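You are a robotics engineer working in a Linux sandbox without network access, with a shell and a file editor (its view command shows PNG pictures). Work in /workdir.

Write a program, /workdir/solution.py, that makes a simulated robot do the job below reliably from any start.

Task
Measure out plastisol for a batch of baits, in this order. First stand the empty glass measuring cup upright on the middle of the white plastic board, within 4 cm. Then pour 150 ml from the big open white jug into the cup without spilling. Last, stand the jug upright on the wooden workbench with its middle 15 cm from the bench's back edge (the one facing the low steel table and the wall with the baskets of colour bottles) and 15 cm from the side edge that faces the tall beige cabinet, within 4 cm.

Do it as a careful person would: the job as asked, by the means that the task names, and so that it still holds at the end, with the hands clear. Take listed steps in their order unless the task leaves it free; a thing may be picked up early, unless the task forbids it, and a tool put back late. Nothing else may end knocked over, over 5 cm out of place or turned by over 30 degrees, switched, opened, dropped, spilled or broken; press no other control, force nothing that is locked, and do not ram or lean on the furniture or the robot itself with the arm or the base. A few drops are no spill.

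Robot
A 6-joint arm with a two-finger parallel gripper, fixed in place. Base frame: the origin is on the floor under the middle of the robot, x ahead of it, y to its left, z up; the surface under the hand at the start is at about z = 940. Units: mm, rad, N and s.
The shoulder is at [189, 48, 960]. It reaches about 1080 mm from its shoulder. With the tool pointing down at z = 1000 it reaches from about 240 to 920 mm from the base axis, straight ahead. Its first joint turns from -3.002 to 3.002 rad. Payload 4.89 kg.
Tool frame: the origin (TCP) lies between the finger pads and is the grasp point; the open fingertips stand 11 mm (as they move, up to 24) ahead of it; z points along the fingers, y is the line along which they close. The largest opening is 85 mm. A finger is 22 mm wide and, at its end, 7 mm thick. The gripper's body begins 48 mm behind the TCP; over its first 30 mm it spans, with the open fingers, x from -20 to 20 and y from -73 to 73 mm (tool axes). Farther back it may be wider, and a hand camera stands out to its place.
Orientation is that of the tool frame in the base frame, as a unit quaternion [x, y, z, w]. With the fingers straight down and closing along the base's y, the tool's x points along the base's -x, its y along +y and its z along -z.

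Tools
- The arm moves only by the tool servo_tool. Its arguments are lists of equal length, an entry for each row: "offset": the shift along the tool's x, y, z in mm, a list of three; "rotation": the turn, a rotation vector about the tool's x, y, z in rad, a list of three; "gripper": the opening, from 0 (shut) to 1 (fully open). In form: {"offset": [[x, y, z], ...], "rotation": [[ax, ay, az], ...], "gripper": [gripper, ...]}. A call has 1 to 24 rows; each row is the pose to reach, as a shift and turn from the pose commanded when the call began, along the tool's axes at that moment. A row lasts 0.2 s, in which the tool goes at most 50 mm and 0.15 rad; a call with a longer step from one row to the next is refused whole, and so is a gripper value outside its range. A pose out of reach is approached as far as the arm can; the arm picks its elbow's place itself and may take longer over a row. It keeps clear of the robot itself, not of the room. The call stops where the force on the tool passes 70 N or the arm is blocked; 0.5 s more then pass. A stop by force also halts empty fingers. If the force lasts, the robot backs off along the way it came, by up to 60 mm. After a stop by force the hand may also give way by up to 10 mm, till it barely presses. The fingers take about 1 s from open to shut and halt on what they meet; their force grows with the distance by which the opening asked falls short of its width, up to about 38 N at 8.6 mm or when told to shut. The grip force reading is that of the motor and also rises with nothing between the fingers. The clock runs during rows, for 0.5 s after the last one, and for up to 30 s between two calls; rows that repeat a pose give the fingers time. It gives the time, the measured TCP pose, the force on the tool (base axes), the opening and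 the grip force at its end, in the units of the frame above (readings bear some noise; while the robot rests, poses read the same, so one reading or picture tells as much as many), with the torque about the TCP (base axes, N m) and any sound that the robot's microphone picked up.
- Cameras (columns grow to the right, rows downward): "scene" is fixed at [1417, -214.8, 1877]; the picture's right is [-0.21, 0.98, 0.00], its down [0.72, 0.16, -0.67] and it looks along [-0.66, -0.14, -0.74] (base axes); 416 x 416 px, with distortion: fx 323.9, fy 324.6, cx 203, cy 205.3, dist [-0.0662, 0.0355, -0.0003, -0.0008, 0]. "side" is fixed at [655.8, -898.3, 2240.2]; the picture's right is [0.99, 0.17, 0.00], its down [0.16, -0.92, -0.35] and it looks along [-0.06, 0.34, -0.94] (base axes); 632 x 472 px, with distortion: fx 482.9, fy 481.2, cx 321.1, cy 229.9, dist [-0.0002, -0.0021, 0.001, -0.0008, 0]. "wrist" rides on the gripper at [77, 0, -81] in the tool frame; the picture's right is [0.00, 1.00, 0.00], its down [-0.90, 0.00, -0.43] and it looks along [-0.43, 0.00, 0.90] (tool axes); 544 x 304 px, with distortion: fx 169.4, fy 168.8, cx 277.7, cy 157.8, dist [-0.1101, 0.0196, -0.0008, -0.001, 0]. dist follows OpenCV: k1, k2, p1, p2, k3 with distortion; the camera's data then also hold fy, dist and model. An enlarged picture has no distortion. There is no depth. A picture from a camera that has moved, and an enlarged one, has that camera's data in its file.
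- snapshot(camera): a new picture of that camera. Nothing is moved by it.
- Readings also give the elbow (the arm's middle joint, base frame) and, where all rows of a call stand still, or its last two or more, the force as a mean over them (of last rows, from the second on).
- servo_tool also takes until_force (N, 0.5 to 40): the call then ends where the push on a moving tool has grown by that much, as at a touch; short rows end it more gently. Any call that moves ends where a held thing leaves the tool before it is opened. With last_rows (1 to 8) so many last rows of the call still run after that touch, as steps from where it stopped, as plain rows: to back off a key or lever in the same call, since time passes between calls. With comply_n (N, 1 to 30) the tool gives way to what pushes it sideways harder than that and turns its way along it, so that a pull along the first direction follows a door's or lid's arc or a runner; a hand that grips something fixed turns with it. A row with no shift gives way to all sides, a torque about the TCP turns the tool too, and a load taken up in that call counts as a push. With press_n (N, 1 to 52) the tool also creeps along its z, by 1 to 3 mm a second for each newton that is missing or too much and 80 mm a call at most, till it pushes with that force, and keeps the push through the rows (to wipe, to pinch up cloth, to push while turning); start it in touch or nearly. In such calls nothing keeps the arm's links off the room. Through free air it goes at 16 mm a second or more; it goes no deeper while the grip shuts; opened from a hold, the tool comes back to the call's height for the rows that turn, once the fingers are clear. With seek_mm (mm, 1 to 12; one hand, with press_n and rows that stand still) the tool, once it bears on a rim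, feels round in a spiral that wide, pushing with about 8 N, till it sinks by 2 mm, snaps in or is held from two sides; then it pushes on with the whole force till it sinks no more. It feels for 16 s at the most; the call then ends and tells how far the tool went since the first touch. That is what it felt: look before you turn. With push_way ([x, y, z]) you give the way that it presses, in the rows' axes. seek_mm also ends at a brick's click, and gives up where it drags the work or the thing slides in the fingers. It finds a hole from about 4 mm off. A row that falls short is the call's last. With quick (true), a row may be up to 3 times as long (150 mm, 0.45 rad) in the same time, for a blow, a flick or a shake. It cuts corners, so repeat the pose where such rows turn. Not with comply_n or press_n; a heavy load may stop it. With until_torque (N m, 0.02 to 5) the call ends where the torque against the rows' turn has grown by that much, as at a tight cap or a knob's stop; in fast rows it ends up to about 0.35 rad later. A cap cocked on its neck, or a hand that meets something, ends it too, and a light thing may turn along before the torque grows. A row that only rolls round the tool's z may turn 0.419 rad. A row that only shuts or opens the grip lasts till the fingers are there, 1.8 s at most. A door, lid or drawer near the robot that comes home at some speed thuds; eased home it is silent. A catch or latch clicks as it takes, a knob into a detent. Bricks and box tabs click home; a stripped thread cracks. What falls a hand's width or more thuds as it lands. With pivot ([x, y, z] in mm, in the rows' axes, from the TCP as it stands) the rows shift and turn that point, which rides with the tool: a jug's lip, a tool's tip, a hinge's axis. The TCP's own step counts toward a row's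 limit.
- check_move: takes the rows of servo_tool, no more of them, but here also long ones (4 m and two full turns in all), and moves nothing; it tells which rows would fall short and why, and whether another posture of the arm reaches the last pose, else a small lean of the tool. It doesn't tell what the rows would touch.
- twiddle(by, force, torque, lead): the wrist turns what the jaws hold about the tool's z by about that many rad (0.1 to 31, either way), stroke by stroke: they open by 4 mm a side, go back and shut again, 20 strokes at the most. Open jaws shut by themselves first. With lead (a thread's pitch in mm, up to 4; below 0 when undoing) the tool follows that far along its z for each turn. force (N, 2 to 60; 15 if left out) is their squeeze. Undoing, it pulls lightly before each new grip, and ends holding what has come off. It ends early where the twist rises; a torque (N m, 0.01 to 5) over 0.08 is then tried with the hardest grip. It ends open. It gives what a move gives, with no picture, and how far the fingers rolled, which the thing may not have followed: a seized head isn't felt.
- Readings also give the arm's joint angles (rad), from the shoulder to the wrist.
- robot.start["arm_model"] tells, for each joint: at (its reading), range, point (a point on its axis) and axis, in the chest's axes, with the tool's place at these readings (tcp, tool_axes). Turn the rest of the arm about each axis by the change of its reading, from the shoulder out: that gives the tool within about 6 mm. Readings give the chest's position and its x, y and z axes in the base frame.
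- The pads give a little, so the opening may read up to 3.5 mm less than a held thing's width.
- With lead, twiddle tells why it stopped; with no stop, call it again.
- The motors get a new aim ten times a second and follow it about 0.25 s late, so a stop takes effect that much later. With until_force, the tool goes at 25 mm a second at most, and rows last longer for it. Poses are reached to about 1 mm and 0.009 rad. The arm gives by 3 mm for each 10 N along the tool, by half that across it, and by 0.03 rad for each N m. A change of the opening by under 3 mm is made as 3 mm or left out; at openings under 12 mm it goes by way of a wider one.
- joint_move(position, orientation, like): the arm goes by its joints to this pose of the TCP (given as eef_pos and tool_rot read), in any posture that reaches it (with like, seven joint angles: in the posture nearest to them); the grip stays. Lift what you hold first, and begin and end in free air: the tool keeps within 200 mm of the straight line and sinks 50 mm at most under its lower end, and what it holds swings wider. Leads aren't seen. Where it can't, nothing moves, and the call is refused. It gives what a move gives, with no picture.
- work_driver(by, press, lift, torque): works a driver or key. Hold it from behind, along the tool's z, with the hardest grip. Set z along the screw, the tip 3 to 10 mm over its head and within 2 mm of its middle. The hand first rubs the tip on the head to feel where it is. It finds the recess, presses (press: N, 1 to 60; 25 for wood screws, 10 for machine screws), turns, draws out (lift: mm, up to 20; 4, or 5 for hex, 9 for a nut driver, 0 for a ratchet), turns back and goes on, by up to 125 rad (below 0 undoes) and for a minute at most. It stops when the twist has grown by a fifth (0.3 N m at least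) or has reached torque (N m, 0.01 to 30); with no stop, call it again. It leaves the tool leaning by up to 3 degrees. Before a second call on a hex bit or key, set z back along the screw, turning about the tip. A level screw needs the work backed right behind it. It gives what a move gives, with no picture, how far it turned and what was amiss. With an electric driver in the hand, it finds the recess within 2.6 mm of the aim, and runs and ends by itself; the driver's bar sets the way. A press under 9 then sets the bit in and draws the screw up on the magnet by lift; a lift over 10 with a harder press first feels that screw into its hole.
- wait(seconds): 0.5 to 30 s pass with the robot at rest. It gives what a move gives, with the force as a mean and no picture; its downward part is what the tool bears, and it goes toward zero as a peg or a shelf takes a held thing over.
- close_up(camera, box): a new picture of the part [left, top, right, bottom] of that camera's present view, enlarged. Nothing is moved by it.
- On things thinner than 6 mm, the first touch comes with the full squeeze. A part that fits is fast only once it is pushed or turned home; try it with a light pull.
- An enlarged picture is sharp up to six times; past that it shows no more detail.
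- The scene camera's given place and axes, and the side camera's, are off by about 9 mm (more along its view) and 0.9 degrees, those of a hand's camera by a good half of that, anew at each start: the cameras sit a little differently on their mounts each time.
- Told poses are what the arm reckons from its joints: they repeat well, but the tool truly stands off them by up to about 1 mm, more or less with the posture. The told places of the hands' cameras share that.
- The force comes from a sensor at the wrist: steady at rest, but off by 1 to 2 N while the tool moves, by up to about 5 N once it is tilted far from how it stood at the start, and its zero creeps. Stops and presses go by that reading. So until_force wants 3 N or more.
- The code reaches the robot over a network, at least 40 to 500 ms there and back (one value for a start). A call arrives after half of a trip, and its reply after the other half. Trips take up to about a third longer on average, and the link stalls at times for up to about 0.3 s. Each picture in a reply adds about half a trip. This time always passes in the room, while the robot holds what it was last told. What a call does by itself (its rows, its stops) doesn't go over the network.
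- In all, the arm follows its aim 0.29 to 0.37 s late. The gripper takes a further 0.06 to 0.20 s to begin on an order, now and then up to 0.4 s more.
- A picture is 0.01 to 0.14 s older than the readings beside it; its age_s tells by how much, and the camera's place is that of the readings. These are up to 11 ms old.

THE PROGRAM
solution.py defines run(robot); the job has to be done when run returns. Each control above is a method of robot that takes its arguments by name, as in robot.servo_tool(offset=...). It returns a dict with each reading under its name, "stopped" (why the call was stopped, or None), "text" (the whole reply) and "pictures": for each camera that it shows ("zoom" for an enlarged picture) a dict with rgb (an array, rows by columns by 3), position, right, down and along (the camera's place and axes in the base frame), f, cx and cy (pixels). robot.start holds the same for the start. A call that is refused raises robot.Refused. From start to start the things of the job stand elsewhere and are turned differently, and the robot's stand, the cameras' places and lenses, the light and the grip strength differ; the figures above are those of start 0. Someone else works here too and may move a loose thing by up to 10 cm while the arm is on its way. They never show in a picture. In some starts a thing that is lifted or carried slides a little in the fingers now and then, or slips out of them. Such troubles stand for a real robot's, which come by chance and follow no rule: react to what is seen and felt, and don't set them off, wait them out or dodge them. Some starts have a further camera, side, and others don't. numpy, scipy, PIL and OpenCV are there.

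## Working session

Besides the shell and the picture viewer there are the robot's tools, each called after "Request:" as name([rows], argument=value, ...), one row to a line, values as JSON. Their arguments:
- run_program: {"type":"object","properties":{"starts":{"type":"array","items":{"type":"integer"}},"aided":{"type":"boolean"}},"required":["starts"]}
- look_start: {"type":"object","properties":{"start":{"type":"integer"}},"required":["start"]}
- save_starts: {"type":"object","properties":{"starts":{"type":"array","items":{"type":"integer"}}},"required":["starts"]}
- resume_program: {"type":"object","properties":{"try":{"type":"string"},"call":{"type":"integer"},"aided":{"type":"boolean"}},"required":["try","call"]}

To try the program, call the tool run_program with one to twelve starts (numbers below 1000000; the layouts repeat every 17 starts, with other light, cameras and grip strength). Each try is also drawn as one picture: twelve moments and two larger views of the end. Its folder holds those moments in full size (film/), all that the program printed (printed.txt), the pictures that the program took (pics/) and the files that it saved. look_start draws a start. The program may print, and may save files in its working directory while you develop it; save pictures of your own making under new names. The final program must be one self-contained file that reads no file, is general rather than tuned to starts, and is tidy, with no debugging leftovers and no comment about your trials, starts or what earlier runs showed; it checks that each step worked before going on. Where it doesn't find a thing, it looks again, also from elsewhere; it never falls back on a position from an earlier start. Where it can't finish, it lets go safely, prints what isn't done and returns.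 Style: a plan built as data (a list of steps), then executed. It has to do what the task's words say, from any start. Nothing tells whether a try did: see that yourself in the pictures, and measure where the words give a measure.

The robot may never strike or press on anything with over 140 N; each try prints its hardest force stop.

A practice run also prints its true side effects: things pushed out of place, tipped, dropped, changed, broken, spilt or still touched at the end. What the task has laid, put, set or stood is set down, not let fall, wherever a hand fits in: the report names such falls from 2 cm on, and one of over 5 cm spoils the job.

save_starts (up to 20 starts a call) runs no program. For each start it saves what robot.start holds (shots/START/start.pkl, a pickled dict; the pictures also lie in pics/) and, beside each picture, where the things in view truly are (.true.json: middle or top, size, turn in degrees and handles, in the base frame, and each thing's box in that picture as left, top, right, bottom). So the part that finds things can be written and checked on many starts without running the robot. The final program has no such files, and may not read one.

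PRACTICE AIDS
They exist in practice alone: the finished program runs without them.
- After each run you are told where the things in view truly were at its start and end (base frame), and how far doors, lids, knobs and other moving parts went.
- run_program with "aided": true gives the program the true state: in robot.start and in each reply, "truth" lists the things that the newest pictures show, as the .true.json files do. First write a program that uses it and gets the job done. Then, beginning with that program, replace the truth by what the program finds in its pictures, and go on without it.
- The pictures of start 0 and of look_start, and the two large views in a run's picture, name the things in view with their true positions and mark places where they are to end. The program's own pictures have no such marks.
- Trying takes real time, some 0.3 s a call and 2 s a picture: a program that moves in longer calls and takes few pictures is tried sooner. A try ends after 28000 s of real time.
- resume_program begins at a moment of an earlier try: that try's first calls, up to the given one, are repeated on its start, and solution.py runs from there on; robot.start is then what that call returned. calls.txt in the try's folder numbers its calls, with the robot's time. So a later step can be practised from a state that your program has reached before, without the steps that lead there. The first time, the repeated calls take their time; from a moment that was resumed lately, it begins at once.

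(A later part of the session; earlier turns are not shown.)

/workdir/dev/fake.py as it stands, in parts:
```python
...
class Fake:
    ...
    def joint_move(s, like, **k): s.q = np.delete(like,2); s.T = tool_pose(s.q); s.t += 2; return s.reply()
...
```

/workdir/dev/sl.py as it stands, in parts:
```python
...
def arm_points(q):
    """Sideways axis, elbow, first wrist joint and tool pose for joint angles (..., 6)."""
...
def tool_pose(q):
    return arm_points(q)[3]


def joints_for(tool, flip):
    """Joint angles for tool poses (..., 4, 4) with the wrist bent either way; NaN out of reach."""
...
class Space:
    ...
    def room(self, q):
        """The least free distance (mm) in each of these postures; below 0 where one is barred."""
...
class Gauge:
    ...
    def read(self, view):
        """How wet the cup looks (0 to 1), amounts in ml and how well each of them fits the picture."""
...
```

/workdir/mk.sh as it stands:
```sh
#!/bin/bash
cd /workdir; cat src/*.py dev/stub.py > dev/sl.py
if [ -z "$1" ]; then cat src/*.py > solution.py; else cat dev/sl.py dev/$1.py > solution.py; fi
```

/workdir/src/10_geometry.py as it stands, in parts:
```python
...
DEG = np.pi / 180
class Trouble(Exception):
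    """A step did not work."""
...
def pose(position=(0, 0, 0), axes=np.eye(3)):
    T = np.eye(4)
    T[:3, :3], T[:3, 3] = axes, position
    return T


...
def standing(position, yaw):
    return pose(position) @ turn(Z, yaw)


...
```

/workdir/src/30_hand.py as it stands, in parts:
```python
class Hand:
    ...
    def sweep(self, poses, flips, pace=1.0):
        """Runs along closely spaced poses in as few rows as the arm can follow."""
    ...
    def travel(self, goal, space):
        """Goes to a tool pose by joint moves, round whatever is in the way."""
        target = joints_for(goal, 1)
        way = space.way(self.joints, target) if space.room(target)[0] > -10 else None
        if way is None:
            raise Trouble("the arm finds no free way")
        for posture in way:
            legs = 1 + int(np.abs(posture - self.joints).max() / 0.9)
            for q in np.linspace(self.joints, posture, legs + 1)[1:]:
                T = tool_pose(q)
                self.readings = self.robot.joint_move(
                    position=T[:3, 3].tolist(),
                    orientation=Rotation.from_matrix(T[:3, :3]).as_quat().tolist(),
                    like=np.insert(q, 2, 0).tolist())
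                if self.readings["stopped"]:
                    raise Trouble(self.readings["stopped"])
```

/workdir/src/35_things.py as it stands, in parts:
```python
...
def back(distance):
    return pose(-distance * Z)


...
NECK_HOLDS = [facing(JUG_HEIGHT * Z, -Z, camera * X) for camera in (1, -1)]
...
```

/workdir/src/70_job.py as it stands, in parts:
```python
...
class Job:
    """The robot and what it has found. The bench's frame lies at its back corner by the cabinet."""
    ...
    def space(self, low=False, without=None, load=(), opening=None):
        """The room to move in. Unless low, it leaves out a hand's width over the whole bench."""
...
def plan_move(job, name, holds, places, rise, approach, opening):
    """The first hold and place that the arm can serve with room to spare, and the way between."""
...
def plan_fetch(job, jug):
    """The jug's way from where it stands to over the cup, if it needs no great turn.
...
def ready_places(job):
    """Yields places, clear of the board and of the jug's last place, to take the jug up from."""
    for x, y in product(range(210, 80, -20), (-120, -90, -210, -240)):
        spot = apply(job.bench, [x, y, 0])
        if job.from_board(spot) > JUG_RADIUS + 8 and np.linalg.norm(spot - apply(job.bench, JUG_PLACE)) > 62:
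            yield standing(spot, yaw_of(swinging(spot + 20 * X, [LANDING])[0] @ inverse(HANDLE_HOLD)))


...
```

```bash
        self.azimuth, self.roll = pouring_line(job)
        self.tilt = np.clip(112.5 - 2 * job.jug_weight, 94, 101) * DEG
        self.hand.move(self.tilted(0), mm=22, rad=0.07)
        began = self.hand.time
        self.weight = [self.hand.weigh() for _ in range(2)][-1]
        self.weighing_time = (self.hand.time - began) / 2
        self.trip = max(self.weighing_time - 1, 0.04)
        self.picture_time = 1.5 * self.trip + 0.03
        self.view = self.picture()
        self.gauge, self.flow = Gauge(self.view, job.cup), Flow(job.amount)
        self.weighings = 2
        # The moment that the flow's guesses stand for, and the one at which the next call will arrive.
        self.then = self.now = self.hand.time + self.trip + self.picture_time

    def tilted(self, change):
        return pouring(self.job.cup, self.azimuth, self.tilt + change, self.roll, self.job.hold)

    def picture(self):
        return self.job.eyes.close_up("scene", apply(self.job.cup, 50 * Z), 108)

    def advance(self, moment):
        self.flow.run(moment - self.then)
        self.then = max(moment, self.then)

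    def pause(self, seconds):
        time.sleep(max(seconds, 0))
        self.now += max(seconds, 0)

    def look(self):
        self.view = self.picture()
        self.advance(self.now - self.view.picture["age_s"])
        self.flow.see(*self.gauge.read(self.view))
        self.now += self.picture_time

    def weigh(self):
        before, self.weight = self.weight, self.hand.weigh()
        self.advance(self.hand.time - 0.4)
        self.flow.weigh(before - self.weight, 0.05 if self.weighings else 0.35)
        self.weighings += 1
        self.now = self.hand.time + self.trip

    def steepen(self):
        if self.tilt > self.STEEPEST:
            raise Trouble("too little runs out of the jug")
        if self.flow.amounts.mean() < 1:
            self.gauge.start_from(self.view)
        self.tilt += self.STEP
        self.hand.follow([self.tilted(0)])
        self.advance(self.hand.time - 0.85 + self.LAG)
        self.flow.steepen()
        self.weighings, self.now = 0, self.hand.time + self.trip

    def stream(self):
        """Keeps the stream running, and tilts back just before the amount is reached."""
        while True:
            left = self.then + self.flow.seconds_until(TARGET_ML) - self.now - self.LAG
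            running = self.flow.rate > 2.5
            if left < max(self.picture_time, 0.3) + 0.1 or not running and self.flow.amount > TARGET_ML - 60:
                break
            if left > 3.5 and self.flow.rate < 14 and self.weighings >= (1 if running else 2):
                self.steepen()
            elif left > self.weighing_time + self.picture_time + 0.5:
                self.weigh()
            else:
                self.pause(0.3 - self.picture_time)
            self.look()
        self.pause(left if running else 0)
        self.advance(self.now + self.LAG)
        self.settle([])

    def dip(self):
        """Lets a splash more out."""
        rows = int(np.clip((TARGET_ML - self.flow.amount) / 7, 2, 7))
        self.tilt += self.STEP
        self.flow.may_start(0.45)
        self.flow.run(0.2 * rows)
        self.settle([self.tilted(-share * self.BACK) for share in (0.7, 0.4, 0.2)] + [self.tilted(0)] * rows)

    def settle(self, poses):
        """Runs through the poses, tilts back so that the stream breaks off, and reads the amount."""
        self.hand.follow(poses + [self.tilted(-self.BACK)])
        self.flow.stop()
        self.hand.weigh(1.5)
        self.flow.see(*self.gauge.read(self.picture()))


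def pour(job):
    """Pours the amount, and ends with the jug level over the cup again."""
    sight = sight_from_afar(job)
    if sight.max() + job.cup_sight.max() - (sight + job.cup_sight).max() > 0.55:
        job.cup_sight = None
        raise Trouble("the cup has been moved")
    over, pouring_now = job.hand.tool, Pour(job)
    try:
        pouring_now.stream()
        while pouring_now.flow.amount < TARGET_ML - 11 and pouring_now.tilt < Pour.STEEPEST:
            pouring_now.dip()
    finally:
        job.amount = pouring_now.flow.amount
        job.poured = job.amount > TARGET_ML - 20
    job.hand.move(over, mm=22, rad=0.1)
    check_hold(job)


E
cat > src/90_plan.py <<'E'
# ---------------------------------------------------------------- the plan

def check_result(job):
    """Measures where the jug and the cup stand, and takes the hand away."""
    find(job, "jug")
    find(job, "cup")
    job.hand.travel(SURVEY_POSES[-1], job.space())
    job.checked = True


def let_go(job):
    """Stands what is held on the bench, opens the fingers and draws the hand back."""
    hand = job.hand
    hand.weigh()
    if job.held and hand.opening > 2:
        if job.way_down:
            set_jug_down(job)
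            return
        hand.move(raised(hand.tool, -70), mm=4, touch=6)
    if job.held:
        setattr(job, job.held, job.grounded(hand.tool @ inverse(job.hold)))
    release(job)
    if job.bench is not None:
        space = Space(job.space(True).boxes, [], hand.opening)
        ways = [hand.tool @ back(distance) for distance in (85, 60, 40)]
        flip = np.sign(hand.joints[4])
        hand.move(next((way for way in ways if space.allows([way], flip, 0)), hand.tool), mm=12)


def cup_miss(job):
    return np.linalg.norm((apply(job.cup, CUP_MIDDLE) - job.board[:3, 3])[:2])


def jug_miss(job):
    return np.linalg.norm((job.jug[:3, 3] - apply(job.bench, JUG_PLACE))[:2])


Step = namedtuple("Step", "name act done")
PLAN = [
    Step("find the bench, the board, the cup and the jug", survey,
         lambda job: all(thing is not None for thing in (job.bench, job.board, job.cup, job.jug))),
    Step("stand the cup on the middle of the board", place_cup,
         lambda job: job.cup is not None and cup_miss(job) < 20),
    Step("check where the cup stands", check_cup, lambda job: job.cup_sight is not None),
    Step("bring the jug over the cup", fetch_jug, lambda job: job.poured or job.held == "jug"),
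    Step("pour 150 ml into the cup", pour, lambda job: job.poured),
    Step("stand the jug 15 cm from the bench's back and side edges", place_jug,
         lambda job: job.poured and not job.held and job.jug is not None and jug_miss(job) < 22),
    Step("check both places and take the hand away", check_result, lambda job: job.checked),
]
TRIES = 6


def attempt(robot, job, name, act):
    try:
        act(job)
    except (Trouble, robot.Refused) as trouble:
        print(f"Could not {name}: {trouble}.")
        return False
    return True


def run(robot):
    """Does the first step that is not done, until none is left or one has failed too often."""
    job, tries = Job(robot), Counter()
    while True:
        left = [step for step in PLAN if not step.done(job)]
        if not left:
            print(f"Done: about {job.amount:.0f} ml poured; the cup stands {cup_miss(job):.0f} mm "
                  f"and the jug {jug_miss(job):.0f} mm from their places.")
            return
        step = left[0]
        tries[step.name] += 1
        if tries[step.name] > TRIES:
            break
        if not attempt(robot, job, step.name, step.act):
            if not any(attempt(robot, job, "let go", let_go) for _ in range(3)):
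                break
    if job.held:
        attempt(robot, job, "let go", let_go)
    print("Not done: " + "; ".join(step.name for step in left) + ".")
E
python - <<'E'
f='/workdir/src/10_geometry.py'; s=open(f).read()
s=s.replace('''def partway(''','''def farness(A, B):
    return np.dot(gap(A, B), [1, 150])


def partway(''');open(f,'w').write(s)
f='/workdir/src/35_things.py'; s=open(f).read()
s=s.replace('''JUG_HEIGHT, JUG_RADIUS,''','''CUP_MIDDLE = -8 * X
JUG_HEIGHT, JUG_RADIUS,''',1);open(f,'w').write(s)
f='/workdir/src/30_hand.py'; s=open(f).read()
s=s.replace('''        self.gripper = min(1.0, self.opening / FULL_OPENING)
''','''        self.gripper = self.last_open = min(1.0, self.opening / FULL_OPENING)
''').replace('''        self.gripper = opening / FULL_OPENING
        self.follow([self.tool] * 2)
''','''        self.gripper = opening / FULL_OPENING
        self.last_open = self.gripper or self.last_open
        self.follow([self.tool] * 2)

    def reopen(self):
        self.grip(self.last_open * FULL_OPENING)
''');open(f,'w').write(s)
f='/workdir/src/60_gauge.py'; s=open(f).read()
s=s.replace('''        self.feet = [0 * self.LEVELS]
        self.empty = self.walls(view)
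''','''        self.start_from(view)

    def start_from(self, view):
        self.empty, self.feet = self.walls(view), [0 * self.LEVELS]
''');open(f,'w').write(s)
E
cat > dev/d3.py <<'E'
# ---- development wrapper: records and prints, uses truth only for reporting
_run = run
def run(robot):
    R = Rec(robot); G = globals(); np.set_printoptions(suppress=True, precision=1)
    def wrap_fn(name, after, tag=None, owner=None):
        f = getattr(owner, name) if owner else G[name]
        def g(*a, **k):
            if tag: R.tag = tag if isinstance(tag, str) else tag(*a)
            r = f(*a, **k)
            if after: print(after(r, *a), end=' ')
            return r
        if owner: setattr(owner, name, g)
        else: G[name] = g
    def err(T, name):
        if T is None: return 'None'
        if CUP not in R.truth or JUG not in R.truth: return '%s %.0f' % (T[:2, 3].round(), yaw_of(T) / DEG)
        t = (true_cup if name == 'cup' else true_jug)(R.truth); return 'e%s %.0f' % ((T - t)[:2, 3].round(), wrap(yaw_of(T) - yaw_of(t)) / DEG)
    for n, s in dict(spot_bench='B', spot_board='b', spot_cup='c', spot_jug_body='j', spot_jug_mouth='m', spot_jug_handle='h').items(): wrap_fn(n, lambda r, *a, s=s: '%s%.0f' % (s, 100 * r[1]))
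    wrap_fn('find', lambda r, job, name: '[%s %s t%.0f]' % (name, err(getattr(job, name), name), job.hand.time), lambda job, name: name)
    wrap_fn('confirm', None, lambda job, name: 'near ' + name)
    wrap_fn('take', lambda r, job, *a: 'w%.1f' % job.hand.opening)
    wrap_fn('lift', lambda r, *a: 'W%.1f' % r)
    def true_sag(T):
        if JUG not in R.truth: return ''
        t = R.truth[JUG]; c, h = apply(inverse(T), [t['centre'], t['handles'][0]]); ss = np.arange(-16, 25, .5) * DEG
        return '/%.0f,%.0f' % (ss[np.argmin([abs(apply(inverse(sagged(s)), [-2, 0, 144])[0] - c[0]) for s in ss])] / DEG, h[2])
    wrap_fn('check_hold', None, 'hold')
    wrap_fn('spot_hold', lambda r, v, *a: '(sag %.0f,%.0f r%.0f%s)' % (r[0][0] / DEG, r[0][1], 100 * r[1], true_sag(v.tool)))
    wrap_fn('sight_from_afar', lambda r, job: 'afar %.1f' % r.max() + ('' if job.cup_sight is None else ' d%.2f' % (r.max() + job.cup_sight.max() - (r + job.cup_sight).max())), 'afar')
    wrap_fn('__init__', lambda r, p, job: '\nPOUR az %.0f cam %.0f el %.0f cupyaw %.0f trip %.2f grip %.0f t%.0f' % (p.azimuth / DEG, job.bearing_of_watcher() / DEG, np.arcsin(unit(job.watcher - job.cup[:3, 3])[2]) / DEG, yaw_of(job.cup) / DEG, p.trip, job.hand.readings['gripper_force'], job.hand.time), 'empty', Pour)
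    last = {}
    def rd(r, g, v): ok = r[1] > 5; k = np.argmax(np.where(ok, r[2], -9)); last['g'] = 'g%.0f/%.1f' % (r[1][k], r[2][k] - r[2][ok & (abs(r[1] - r[1][k]) > 15)].max()); last['w'] = r[0]; return ''
    f = Gauge.read
    def read(g, v): r = f(g, v); rd(r, g, v); return r
    Gauge.read = read
    def st(r, p, *a): R.pics[-1].update(cup=p.job.cup, est=(p.then, p.flow.amount, p.flow.rate)); return '%.0f+%.0f(%s)' % (p.flow.amount, p.flow.rate, last['g']) if p.flow.amount else '%.0f' % (9.4 * last['w'])
    wrap_fn('look', st, 'pour', Pour); wrap_fn('settle', lambda *a: 'END ' + st(*a), 'back', Pour)
    wrap_fn('steepen', lambda r, p: '|%.0f' % (p.tilt / DEG), None, Pour); wrap_fn('dip', lambda r, p: 'dip%.0f' % (p.tilt / DEG), None, Pour)
    wrap_fn('stop', lambda r, f: 'stop%.0f' % f.amount, None, Flow)
    jobs = []; wrap_fn('__init__', lambda r, j, *a: jobs.append(j) or '', 'survey', Job)
    try:
        _run(R); job = jobs[0]; print('t%.0f bench' % job.hand.time, job.bench[:2, 3].round(), 'board', job.board[:2, 3].round())
        R.tag = 'end'; job.eyes.close_up('scene', apply(job.cup, 50 * Z), 108); R.pics[-1].update(cup=job.cup)
    except Exception:
        import traceback; print(traceback.format_exc()[-900:])
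    finally: R.save()
E
./mk.sh d3; cat > dev/fake.py <<'E'
"""Kinematic stand-in for the robot, to check the planning offline."""
import sys, pickle, time, importlib; sys.path.insert(0,'/workdir/dev')
import sl as S
from sl import *
from surv import truth
class Fake:
    class Refused(Exception): pass
    def __init__(s, n):
        s.start = pickle.load(open(f'/workdir/shots/{n}/start.pkl','rb')); s.q = np.delete(s.start['joint angles'],2); s.T = tool_pose(s.q); s.t = 0; s.op = 85; s.width=6; s.trav=0; s.w=0
    def reply(s, stop=None): return {'eef_pos': s.T[:3,3], 'tool_rot': Rotation.from_matrix(s.T[:3,:3]).as_quat(), 'joint angles': np.insert(s.q,2,0), 'opening': s.op, 'time': s.t, 'stopped': stop, 'text': '', 'mean force':[0,0,-5.5*(s.op==s.width)], 'gripper_force':0}
    def servo_tool(s, offset, rotation, gripper, until_force=None):
        T0 = s.T; stop=None
        for o, r in zip(offset, rotation):
            T = T0 @ twist(o, r); d, a = gap(s.T, T); assert d <= 50 and a <= .15, (d, a); s.T = T; s.t += .2; s.trav += (s.op==17)
            j=s.job
            if until_force and j.held:
                th=T@inverse(j.hold)
                if apply(th,[66,0,0])[2]<j.grounded(th)[2,3]+1: stop='force'; break
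        s.q = min([joints_for(s.T, f) for f in (1,-1)], key=lambda q: np.nan_to_num(abs(q[3]-1.5), nan=9)); s.op = gripper[-1]*85 or s.width; s.t += .8
        return s.reply(stop)
    def joint_move(s, like, **k): s.q = np.delete(like,2); s.T = tool_pose(s.q); s.t += 2; return s.reply()
    def wait(s, seconds): s.t += 1.2; return s.reply()
S.confirm = lambda *a: None; S.check_hold = lambda *a: 0
S.find = lambda job,name: look_down(job, apply(getattr(job,name), (CUP_HEIGHT if name=='cup' else 215)*Z), 258)
_t = S.take
def take(job, name, hold, widths): job.hand.robot.width = int(np.mean(widths)); _t(job, name, hold, widths); print('(neck)' if widths[0]>25 else '', end='')
S.take = take
def one(n, rng=None):
    R = Fake(n); job = R.job = Job(R); t = truth(n); hand = job.hand; t0=time.time()
    if hand.tool[2, 3] < 1320: hand.move(raised(hand.tool, 1330 - hand.tool[2, 3]))
    for T in SURVEY_POSES[:3]: hand.travel(pose(SURVEY_SHIFTS[n%3])@T, job.space())
    b = t['workbench top']['top']; job.bench = pose([b[0]-490, b[1]+380, 940]); job.board = pose(t['white board']['top']); job.cup = true_cup(t); job.jug = true_jug(t)
    if rng:
        while True:
            job.jug = standing(apply(job.bench,[rng.uniform(75,215),rng.uniform(-200,-64),0]), rng.uniform(-3.14,3.14))
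            job.cup = standing(apply(job.bench,[rng.uniform(50,230),rng.uniform(-280,-100),0]), rng.normal(0,.6))
            if gap(job.jug,job.cup)[0]>150: break
        job.watcher = job.board[:3,3]+1000*heading(rng.uniform(0,6.28))+1000*Z
    print(n, 'cam', round(job.bearing_of_watcher()/DEG), 'jug',(job.jug-job.bench)[:2,3].round(), round(yaw_of(job.jug)/DEG), 'cup',(job.cup-job.bench)[:2,3].round(), end=' ')
    try:
        place_cup(job); print('yaw', round(wrap(yaw_of(job.cup)-job.bearing_of_watcher())/DEG), end=' '); S.find(job,'cup')
        fetch_jug(job); print((job.jug-job.bench)[:2,3].round(),round(yaw_of(job.jug)/DEG),'az', round(pouring_line(job)[0]/DEG), 'trav', round(R.trav), end=' ')
        job.sag=(14 if n%2 else 5)*DEG; job.hold = sagged(job.sag)
        place_jug(job); check_result(job); print('yaw', round(yaw_of(job.jug)/DEG), round(R.trav), 't', round(R.t), 'cpu %.0f'%(time.time()-t0))
    except Trouble as e: print('TROUBLE', e)
if __name__=='__main__':
    for n in range(20): one(n, np.random.default_rng(n+int(sys.argv[1])) if len(sys.argv)>1 else None)
E
cd dev; timeout 500 python fake.py
```

```text
0 cam 12 jug [ 81. -64.] 4 cup [ 109. -250.] yaw 0 (neck)[ 210. -120.] -177 az 105 trav 33 yaw -150 79 t 138 cpu 2
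1 cam -141 jug [170. -76.] -15 cup [ 109. -250.] yaw 0 (neck)[ 210. -120.] -170 az 130 trav 31 yaw -150 77 t 136 cpu 2
2 cam -144 jug [107. -74.] 7 cup [ 109. -250.] yaw 0 (neck)[ 210. -120.] -164 az 125 trav 32 yaw -165 75 t 137 cpu 2
3 cam -172 jug [114. -76.] 7 cup [ 109. -250.] yaw 15 (neck)[ 210. -120.] -165 az 105 trav 34 yaw 180 80 t 138 cpu 2
4 cam -97 jug [ 84. -75.] -77 cup [ 109. -250.] yaw 0 (neck)[ 210. -120.] -164 az 175 trav 31 yaw -165 73 t 139 cpu 2
5 cam -147 jug [119. -74.] -93 cup [ 109. -250.] yaw 0 (neck)[ 210. -120.] -171 az 125 trav 31 yaw -165 77 t 139 cpu 2
6 cam -117 jug [177. -86.] 3 cup [ 109. -250.] yaw 0 (neck)[ 210. -120.] -170 az 155 trav 31 yaw -165 74 t 129 cpu 2
7 cam -23 jug [107. -86.] 17 cup [ 109. -250.] yaw 0 (neck)[ 210. -120.] -176 az 225 trav 30 yaw -135 76 t 135 cpu 1
8 cam -148 jug [194. -86.] 12 cup [ 109. -250.] yaw 0 (neck)[ 210. -120.] -164 az 120 trav 32 yaw -165 76 t 135 cpu 2
9 cam -46 jug [190. -81.] 165 cup [ 109. -250.] yaw 0 [190. -81.] 165 az 225 trav 30 yaw -135 76 t 109 cpu 1
10 cam -131 jug [181. -75.] 4 cup [ 109. -250.] yaw -15 (neck)[ 210. -120.] -164 az 140 trav 31 yaw -165 74 t 134 cpu 2
11 cam -47 jug [151. -89.] -82 cup [ 109. -250.] yaw -45 (neck)[ 210. -120.] -170 az 225 trav 30 yaw -150 74 t 135 cpu 2
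12 cam -84 jug [189. -92.] -2 cup [ 109. -250.] yaw 0 (neck)[ 210. -120.] -176 az 185 trav 30 yaw -150 73 t 140 cpu 2
13 cam -139 jug [165. -92.] -98 cup [ 109. -250.] yaw 0 (neck)[ 210. -120.] -169 az 130 trav 31 yaw -150 77 t 138 cpu 2
14 cam -3 jug [ 81. -73.] -10 cup [ 109. -250.] yaw 0 (neck)[ 210. -120.] -177 az 105 trav 33 yaw -150 79 t 138 cpu 2
15 cam -85 jug [144. -95.] 83 cup [ 109. -250.] yaw -15 (neck)[ 210. -120.] -164 az 185 trav 30 yaw 180 73 t 128 cpu 2
16 cam -119 jug [158. -93.] -94 cup [  85. -265.] yaw 0 (neck)[ 210. -120.] -170 az 150 trav 31 yaw -165 74 t 136 cpu 2
17 cam -83 jug [ 81. -64.] 4 cup [ 109. -250.] yaw 0 (neck)[ 210. -120.] -177 az 185 trav 31 yaw -150 76 t 135 cpu 1
18 cam -135 jug [170. -76.] -15 cup [ 109. -250.] yaw 0 (neck)[ 210. -120.] -170 az 135 trav 31 yaw -165 75 t 132 cpu 1
19 cam 41 jug [107. -74.] 7 cup [ 109. -250.] yaw -120 (neck)[ 210. -120.] -164 az 130 trav 31 yaw -165 76 t 136 cpu 1
```

Request:
run_program(starts=[33,34,35], aided=true)

```text
start 33: the program ran to its end; ended at 219 s after 146 calls; force stops 0; side effects: none; picture: runs/040_start33/film.png
truly, at the start (base frame, mm): measuring cup middle [296.0, -515.0, 998.0], turned 0.0 degrees; white board top [730.0, -372.0, 950.0], turned 0.0 degrees; plastisol jug middle [388.0, -343.0, 1084.0], turned -94.0 degrees; workbench top top [720.0, -630.0, 940.0], turned 0.0 degrees
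truly, at the end (base frame, mm): measuring cup middle [741.0, -372.0, 1009.0], turned -151.0 degrees; white board top [730.0, -372.0, 950.0], turned 0.0 degrees; plastisol jug middle [383.0, -404.0, 1084.0], turned -165.0 degrees; workbench top top [720.0, -630.0, 940.0], turned 0.0 degrees
 B25 b67 j62 c30 b42 c81 c83 [cup e[-1. -0.] 2 t18] c37 w6.4 W7.1 b76 c95 c98 [cup e[-3. -1.] 0 t60] afar 2.7 j75 j82 m86 h68 [jug e[-2. -2.] -2 t64] j79 w37.7 W5.8 j68 j75 m80 h89 [jug e[-0.  3.] -1 t102] j58 w16.8 W5.4 (sag 1,9 r80/2,15) (sag 1,3 r80/2,16) (sag 1,-6 r62/1,16) afar 2.4 d0.00 
POUR az 120 cam -150 el 37 cupyaw -151 trip 0.30 grip 29 t144 |102 0 0 0 |103 0 0 0 |104 0 0 0 |105 0 0 0 |106 0 0 0 |108 5 36+11(g18/0.2) |109 58+14(g59/0.9) 79+9(g80/0.9) |110 94+12(g93/1.0) 109+7(g109/0.9) |111 128+13(g130/1.2) 134+12(g133/1.4) stop150 END 150+0(g151/0.6) (sag 1,-9 r67/1,16) (sag 2,6 r83/3,16) j66 j74 m85 h93 [jug e[-2. -2.] 0 t212] b74 c94 c98 [cup e[-3. -2.] 0 t215] Done: about 150 ml poured; the cup stands 10 mm and the jug 2 mm from their places.
t218 bench [ 231. -256.] board [ 736. -372.]

start 34: the program ran to its end; ended at 115 s after 88 calls; force stops 0; side effects: none; picture: runs/040_start34/film.png
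truly, at the start (base frame, mm): measuring cup middle [270.0, -500.0, 998.0], turned 0.0 degrees; white board top [680.0, -372.0, 950.0], turned 0.0 degrees; plastisol jug middle [261.0, -314.0, 1084.0], turned 4.0 degrees; workbench top top [670.0, -630.0, 940.0], turned 0.0 degrees
truly, at the end (base frame, mm): measuring cup middle [676.0, -362.0, 1009.0], turned -45.0 degrees; white board top [680.0, -372.0, 950.0], turned 0.0 degrees; plastisol jug middle [261.0, -314.0, 1084.0], turned 4.0 degrees; workbench top top [670.0, -630.0, 940.0], turned 0.0 degrees
 B23 b74 j64 c30 b46 c79 c85 [cup e[-2.  0.] 0 t17] c28 w5.9 W6.2 b77 c92 c97 [cup e[ 0. -3.] -0 t51] afar 2.5 j71 j77 m87 h88 [jug e[ 1. -1.] 1 t55] Could not bring the jug over the cup: it found no way there; nothing moved.
j70 j76 m88 h88 [jug e[ 1. -1.] 1 t66] Could not bring the jug over the cup: it found no way there; nothing moved.
j71 j77 m89 h88 [jug e[ 1. -1.] 0 t76] Could not bring the jug over the cup: it found no way there; nothing moved.
j72 j78 m88 h88 [jug e[ 1. -1.] 0 t86] Could not bring the jug over the cup: it found no way there; nothing moved.
j70 j76 m89 h88 [jug e[ 1. -1.] 0 t96] Could not bring the jug over the cup: it found no way there; nothing moved.
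j71 j77 m88 h88 [jug e[ 1. -1.] 1 t106] Could not bring the jug over the cup: it found no way there; nothing moved.
Not done: bring the jug over the cup; pour 150 ml into the cup; stand the jug 15 cm from the bench's back and side edges; check both places and take the hand away.
t115 bench [ 178. -256.] board [ 679. -372.]

start 35: the program ran to its end; ended at 180 s after 147 calls; force stops 0; side effects: none; picture: runs/040_start35/film.png
truly, at the start (base frame, mm): measuring cup middle [320.0, -500.0, 998.0], turned 0.0 degrees; white board top [730.0, -372.0, 950.0], turned 0.0 degrees; plastisol jug middle [400.0, -326.0, 1084.0], turned -15.0 degrees; workbench top top [720.0, -630.0, 940.0], turned 0.0 degrees
truly, at the end (base frame, mm): measuring cup middle [738.0, -365.0, 1009.0], turned -121.0 degrees; white board top [730.0, -372.0, 950.0], turned 0.0 degrees; plastisol jug middle [390.0, -403.0, 1084.0], turned -165.0 degrees; workbench top top [720.0, -630.0, 940.0], turned 0.0 degrees
 B23 b70 j54 c20 b29 c66 c87 [cup e[-0.  0.] 0 t17] c24 w6.1 W5.8 b74 c90 c97 [cup e[-2. -1.] 0 t53] afar 3.1 j68 j77 m83 h90 [jug e[-0. -1.] 0 t55] j70 w37.6 W6.7 j64 j72 m87 h87 [jug e[2. 3.] 0 t85] j55 w16.7 W6.0 (sag 0,-9 r88/2,14) (sag 1,0 r90/2,14) (sag 3,0 r73/3,14) afar 3.0 d0.00 
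POUR az 150 cam -122 el 50 cupyaw -121 trip 0.05 grip 22 t120 |102 0 0 0 |103 0 0 0 |104 0 0 0 |105 0 0 0 |106 0 0 0 |107 0 0 0 |108 0 9 76+24(g75/1.5) 95+17(g89/1.1) 106+10(g103/1.4) |109 116+14(g115/1.4) 135+12(g136/1.1) 140+12(g142/1.4) stop150 END 149+0(g148/1.2) (sag 8,9 r78/7,14) (sag 9,9 r90/8,16) j59 j68 m81 h86 [jug e[-1.  0.] -1 t176] b75 c90 c97 [cup e[-2. -1.] 0 t178] Done: about 149 ml poured; the cup stands 7 mm and the jug 5 mm from their places.
t180 bench [ 232. -254.] board [ 736. -371.]
```

```bash
cd /workdir/dev; sed -n 36,50p ../runs/040_start34/calls.txt | cut -c1-200; cat > t4.py <<'E'
from fake import *
np.set_printoptions(precision=2,suppress=True,linewidth=200)
L=pickle.load(open('/workdir/runs/040_start34/log.pkl','rb'))
for l in L[36:50]: print(l['name'],l['time'],l['T'][:3,3].round(),l['joint angles'])
R=Fake(0); job=R.job=Job(R); job.bench=pose([178,-256,940]); job.board=pose([679,-372,951]); job.cup=standing([689,-376,951],-45*DEG); job.jug=standing([262,-315,940],5*DEG)
place=next(p for p in ready_places(job) if plan_fetch(job,p))
hold,place,way=plan_move(job,'jug',NECK_HOLDS,[place],30,60,62)
for h in NECK_HOLDS:
  for b in (0,60):
    q=joints_for(job.jug@h@back(b),1); print(h is hold,b,q,job.space(True,'jug',opening=62).room(q),arm_points(q)[1:3])
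E
python t4.py
```

```text
36 55.3 s close_up
37 57.3 s servo_tool
38 59.0 s joint_move
39 60.3 s wait
40 61.5 s servo_tool
41 63.8 s servo_tool
42 65.6 s joint_move
43 65.7 s snapshot
44 66.0 s close_up
45 67.5 s servo_tool
46 69.3 s joint_move
47 70.6 s wait
48 71.7 s servo_tool
49 74.1 s servo_tool
50 75.8 s joint_move
close_up None [ 251. -372. 1319.] None
servo_tool 57.3 [ 251. -372. 1319.] [-1.457, -0.009, 0.0, 1.075, 0.876, 1.513, 0.281]
joint_move 59.0 [ 258. -344. 1305.] [-1.414, -0.134, 0.0, 1.244, 1.014, 1.539, 0.984]
wait 60.3 [ 258. -344. 1305.] [-1.414, -0.134, 0.0, 1.244, 1.014, 1.539, 0.983]
servo_tool 61.5 [ 258. -344. 1305.] [-1.414, -0.134, 0.0, 1.244, 1.014, 1.539, 0.983]
servo_tool 63.8 [ 256. -352. 1390.] [-1.419, 0.007, 0.0, 0.855, 0.768, 1.541, 0.976]
joint_move 65.6 [ 252. -373. 1318.] [-1.457, -0.007, 0.0, 1.072, 0.873, 1.511, 0.279]
snapshot None [ 252. -373. 1318.] None
close_up None [ 252. -373. 1318.] None
servo_tool 67.5 [ 252. -373. 1318.] [-1.457, -0.007, 0.0, 1.073, 0.873, 1.511, 0.281]
joint_move 69.3 [ 258. -343. 1306.] [-1.412, -0.136, 0.0, 1.244, 1.016, 1.541, 0.988]
wait 70.6 [ 258. -344. 1306.] [-1.412, -0.134, 0.0, 1.244, 1.014, 1.541, 0.986]
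servo_tool 71.7 [ 258. -343. 1306.] [-1.412, -0.134, 0.0, 1.244, 1.014, 1.541, 0.986]
servo_tool 74.1 [ 257. -352. 1390.] [-1.419, 0.007, 0.0, 0.857, 0.77, 1.541, 0.979]
True 0 [-1.37 -0.31  1.61  1.3   1.57  1.69] [36.59] (array([  34.  ,  125.67, 1365.16]), array([ 110.52, -244.22, 1470.  ]))
True 60 [-1.37 -0.26  1.41  1.15  1.57  1.69] [23.82] (array([  37.95,  106.58, 1370.83]), array([ 110.52, -244.22, 1530.  ]))
False 0 [-1.37 -0.31  1.61  1.3   1.57 -1.45] [36.59] (array([  34.  ,  125.67, 1365.16]), array([ 110.52, -244.22, 1470.  ]))
False 60 [-1.37 -0.26  1.41  1.15  1.57 -1.45] [23.82] (array([  37.95,  106.58, 1370.83]), array([ 110.52, -244.22, 1530.  ]))
```

View /workdir/runs/040_start34/film.png

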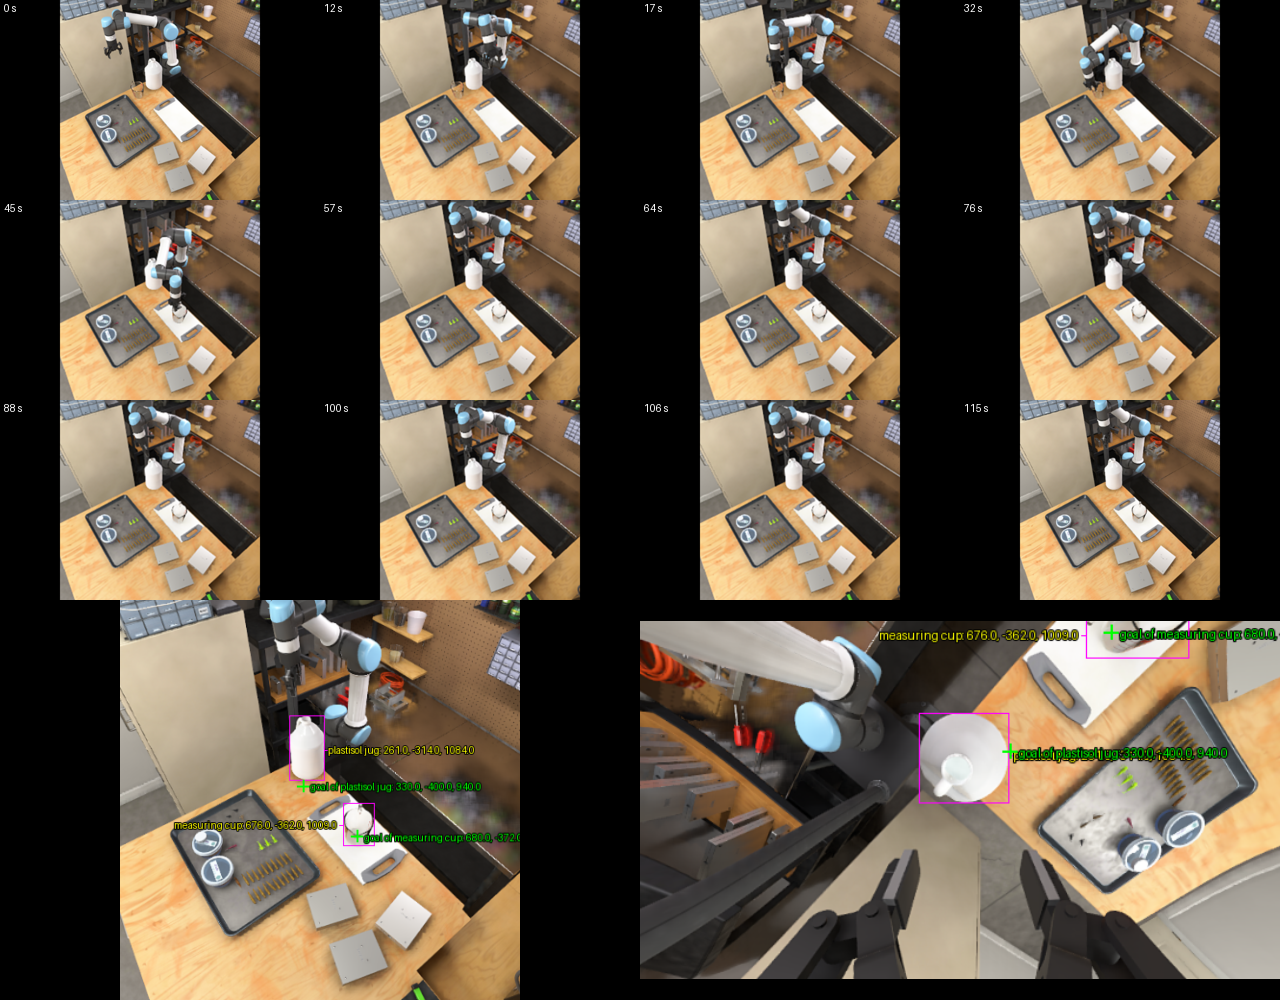

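```bash
cd /workdir; python - <<'E'
f='/workdir/src/30_hand.py'; s=open(f).read()
a=s.index('                T = tool_pose(q)')
s=s[:a]+'''                self.go_to_posture(q)

    def go_to_posture(self, q):
        """Turns all joints evenly; by servo rows where the robot's own joint move declines."""
        goal = tool_pose(q)
        try:
            self.readings = self.robot.joint_move(
                position=goal[:3, 3].tolist(),
                orientation=Rotation.from_matrix(goal[:3, :3]).as_quat().tolist(),
                like=np.insert(q, 2, 0).tolist())
        except self.robot.Refused:
            postures = np.linspace(self.joints, q, 21)[1:]
            self.sweep(tool_pose(postures), np.sign(postures[:, 4]), pace=0.7)
        if self.readings["stopped"]:
            raise Trouble(self.readings["stopped"])


'''
open(f,'w').write(s)
E
./mk.sh d3
```

```text
(no output)
```

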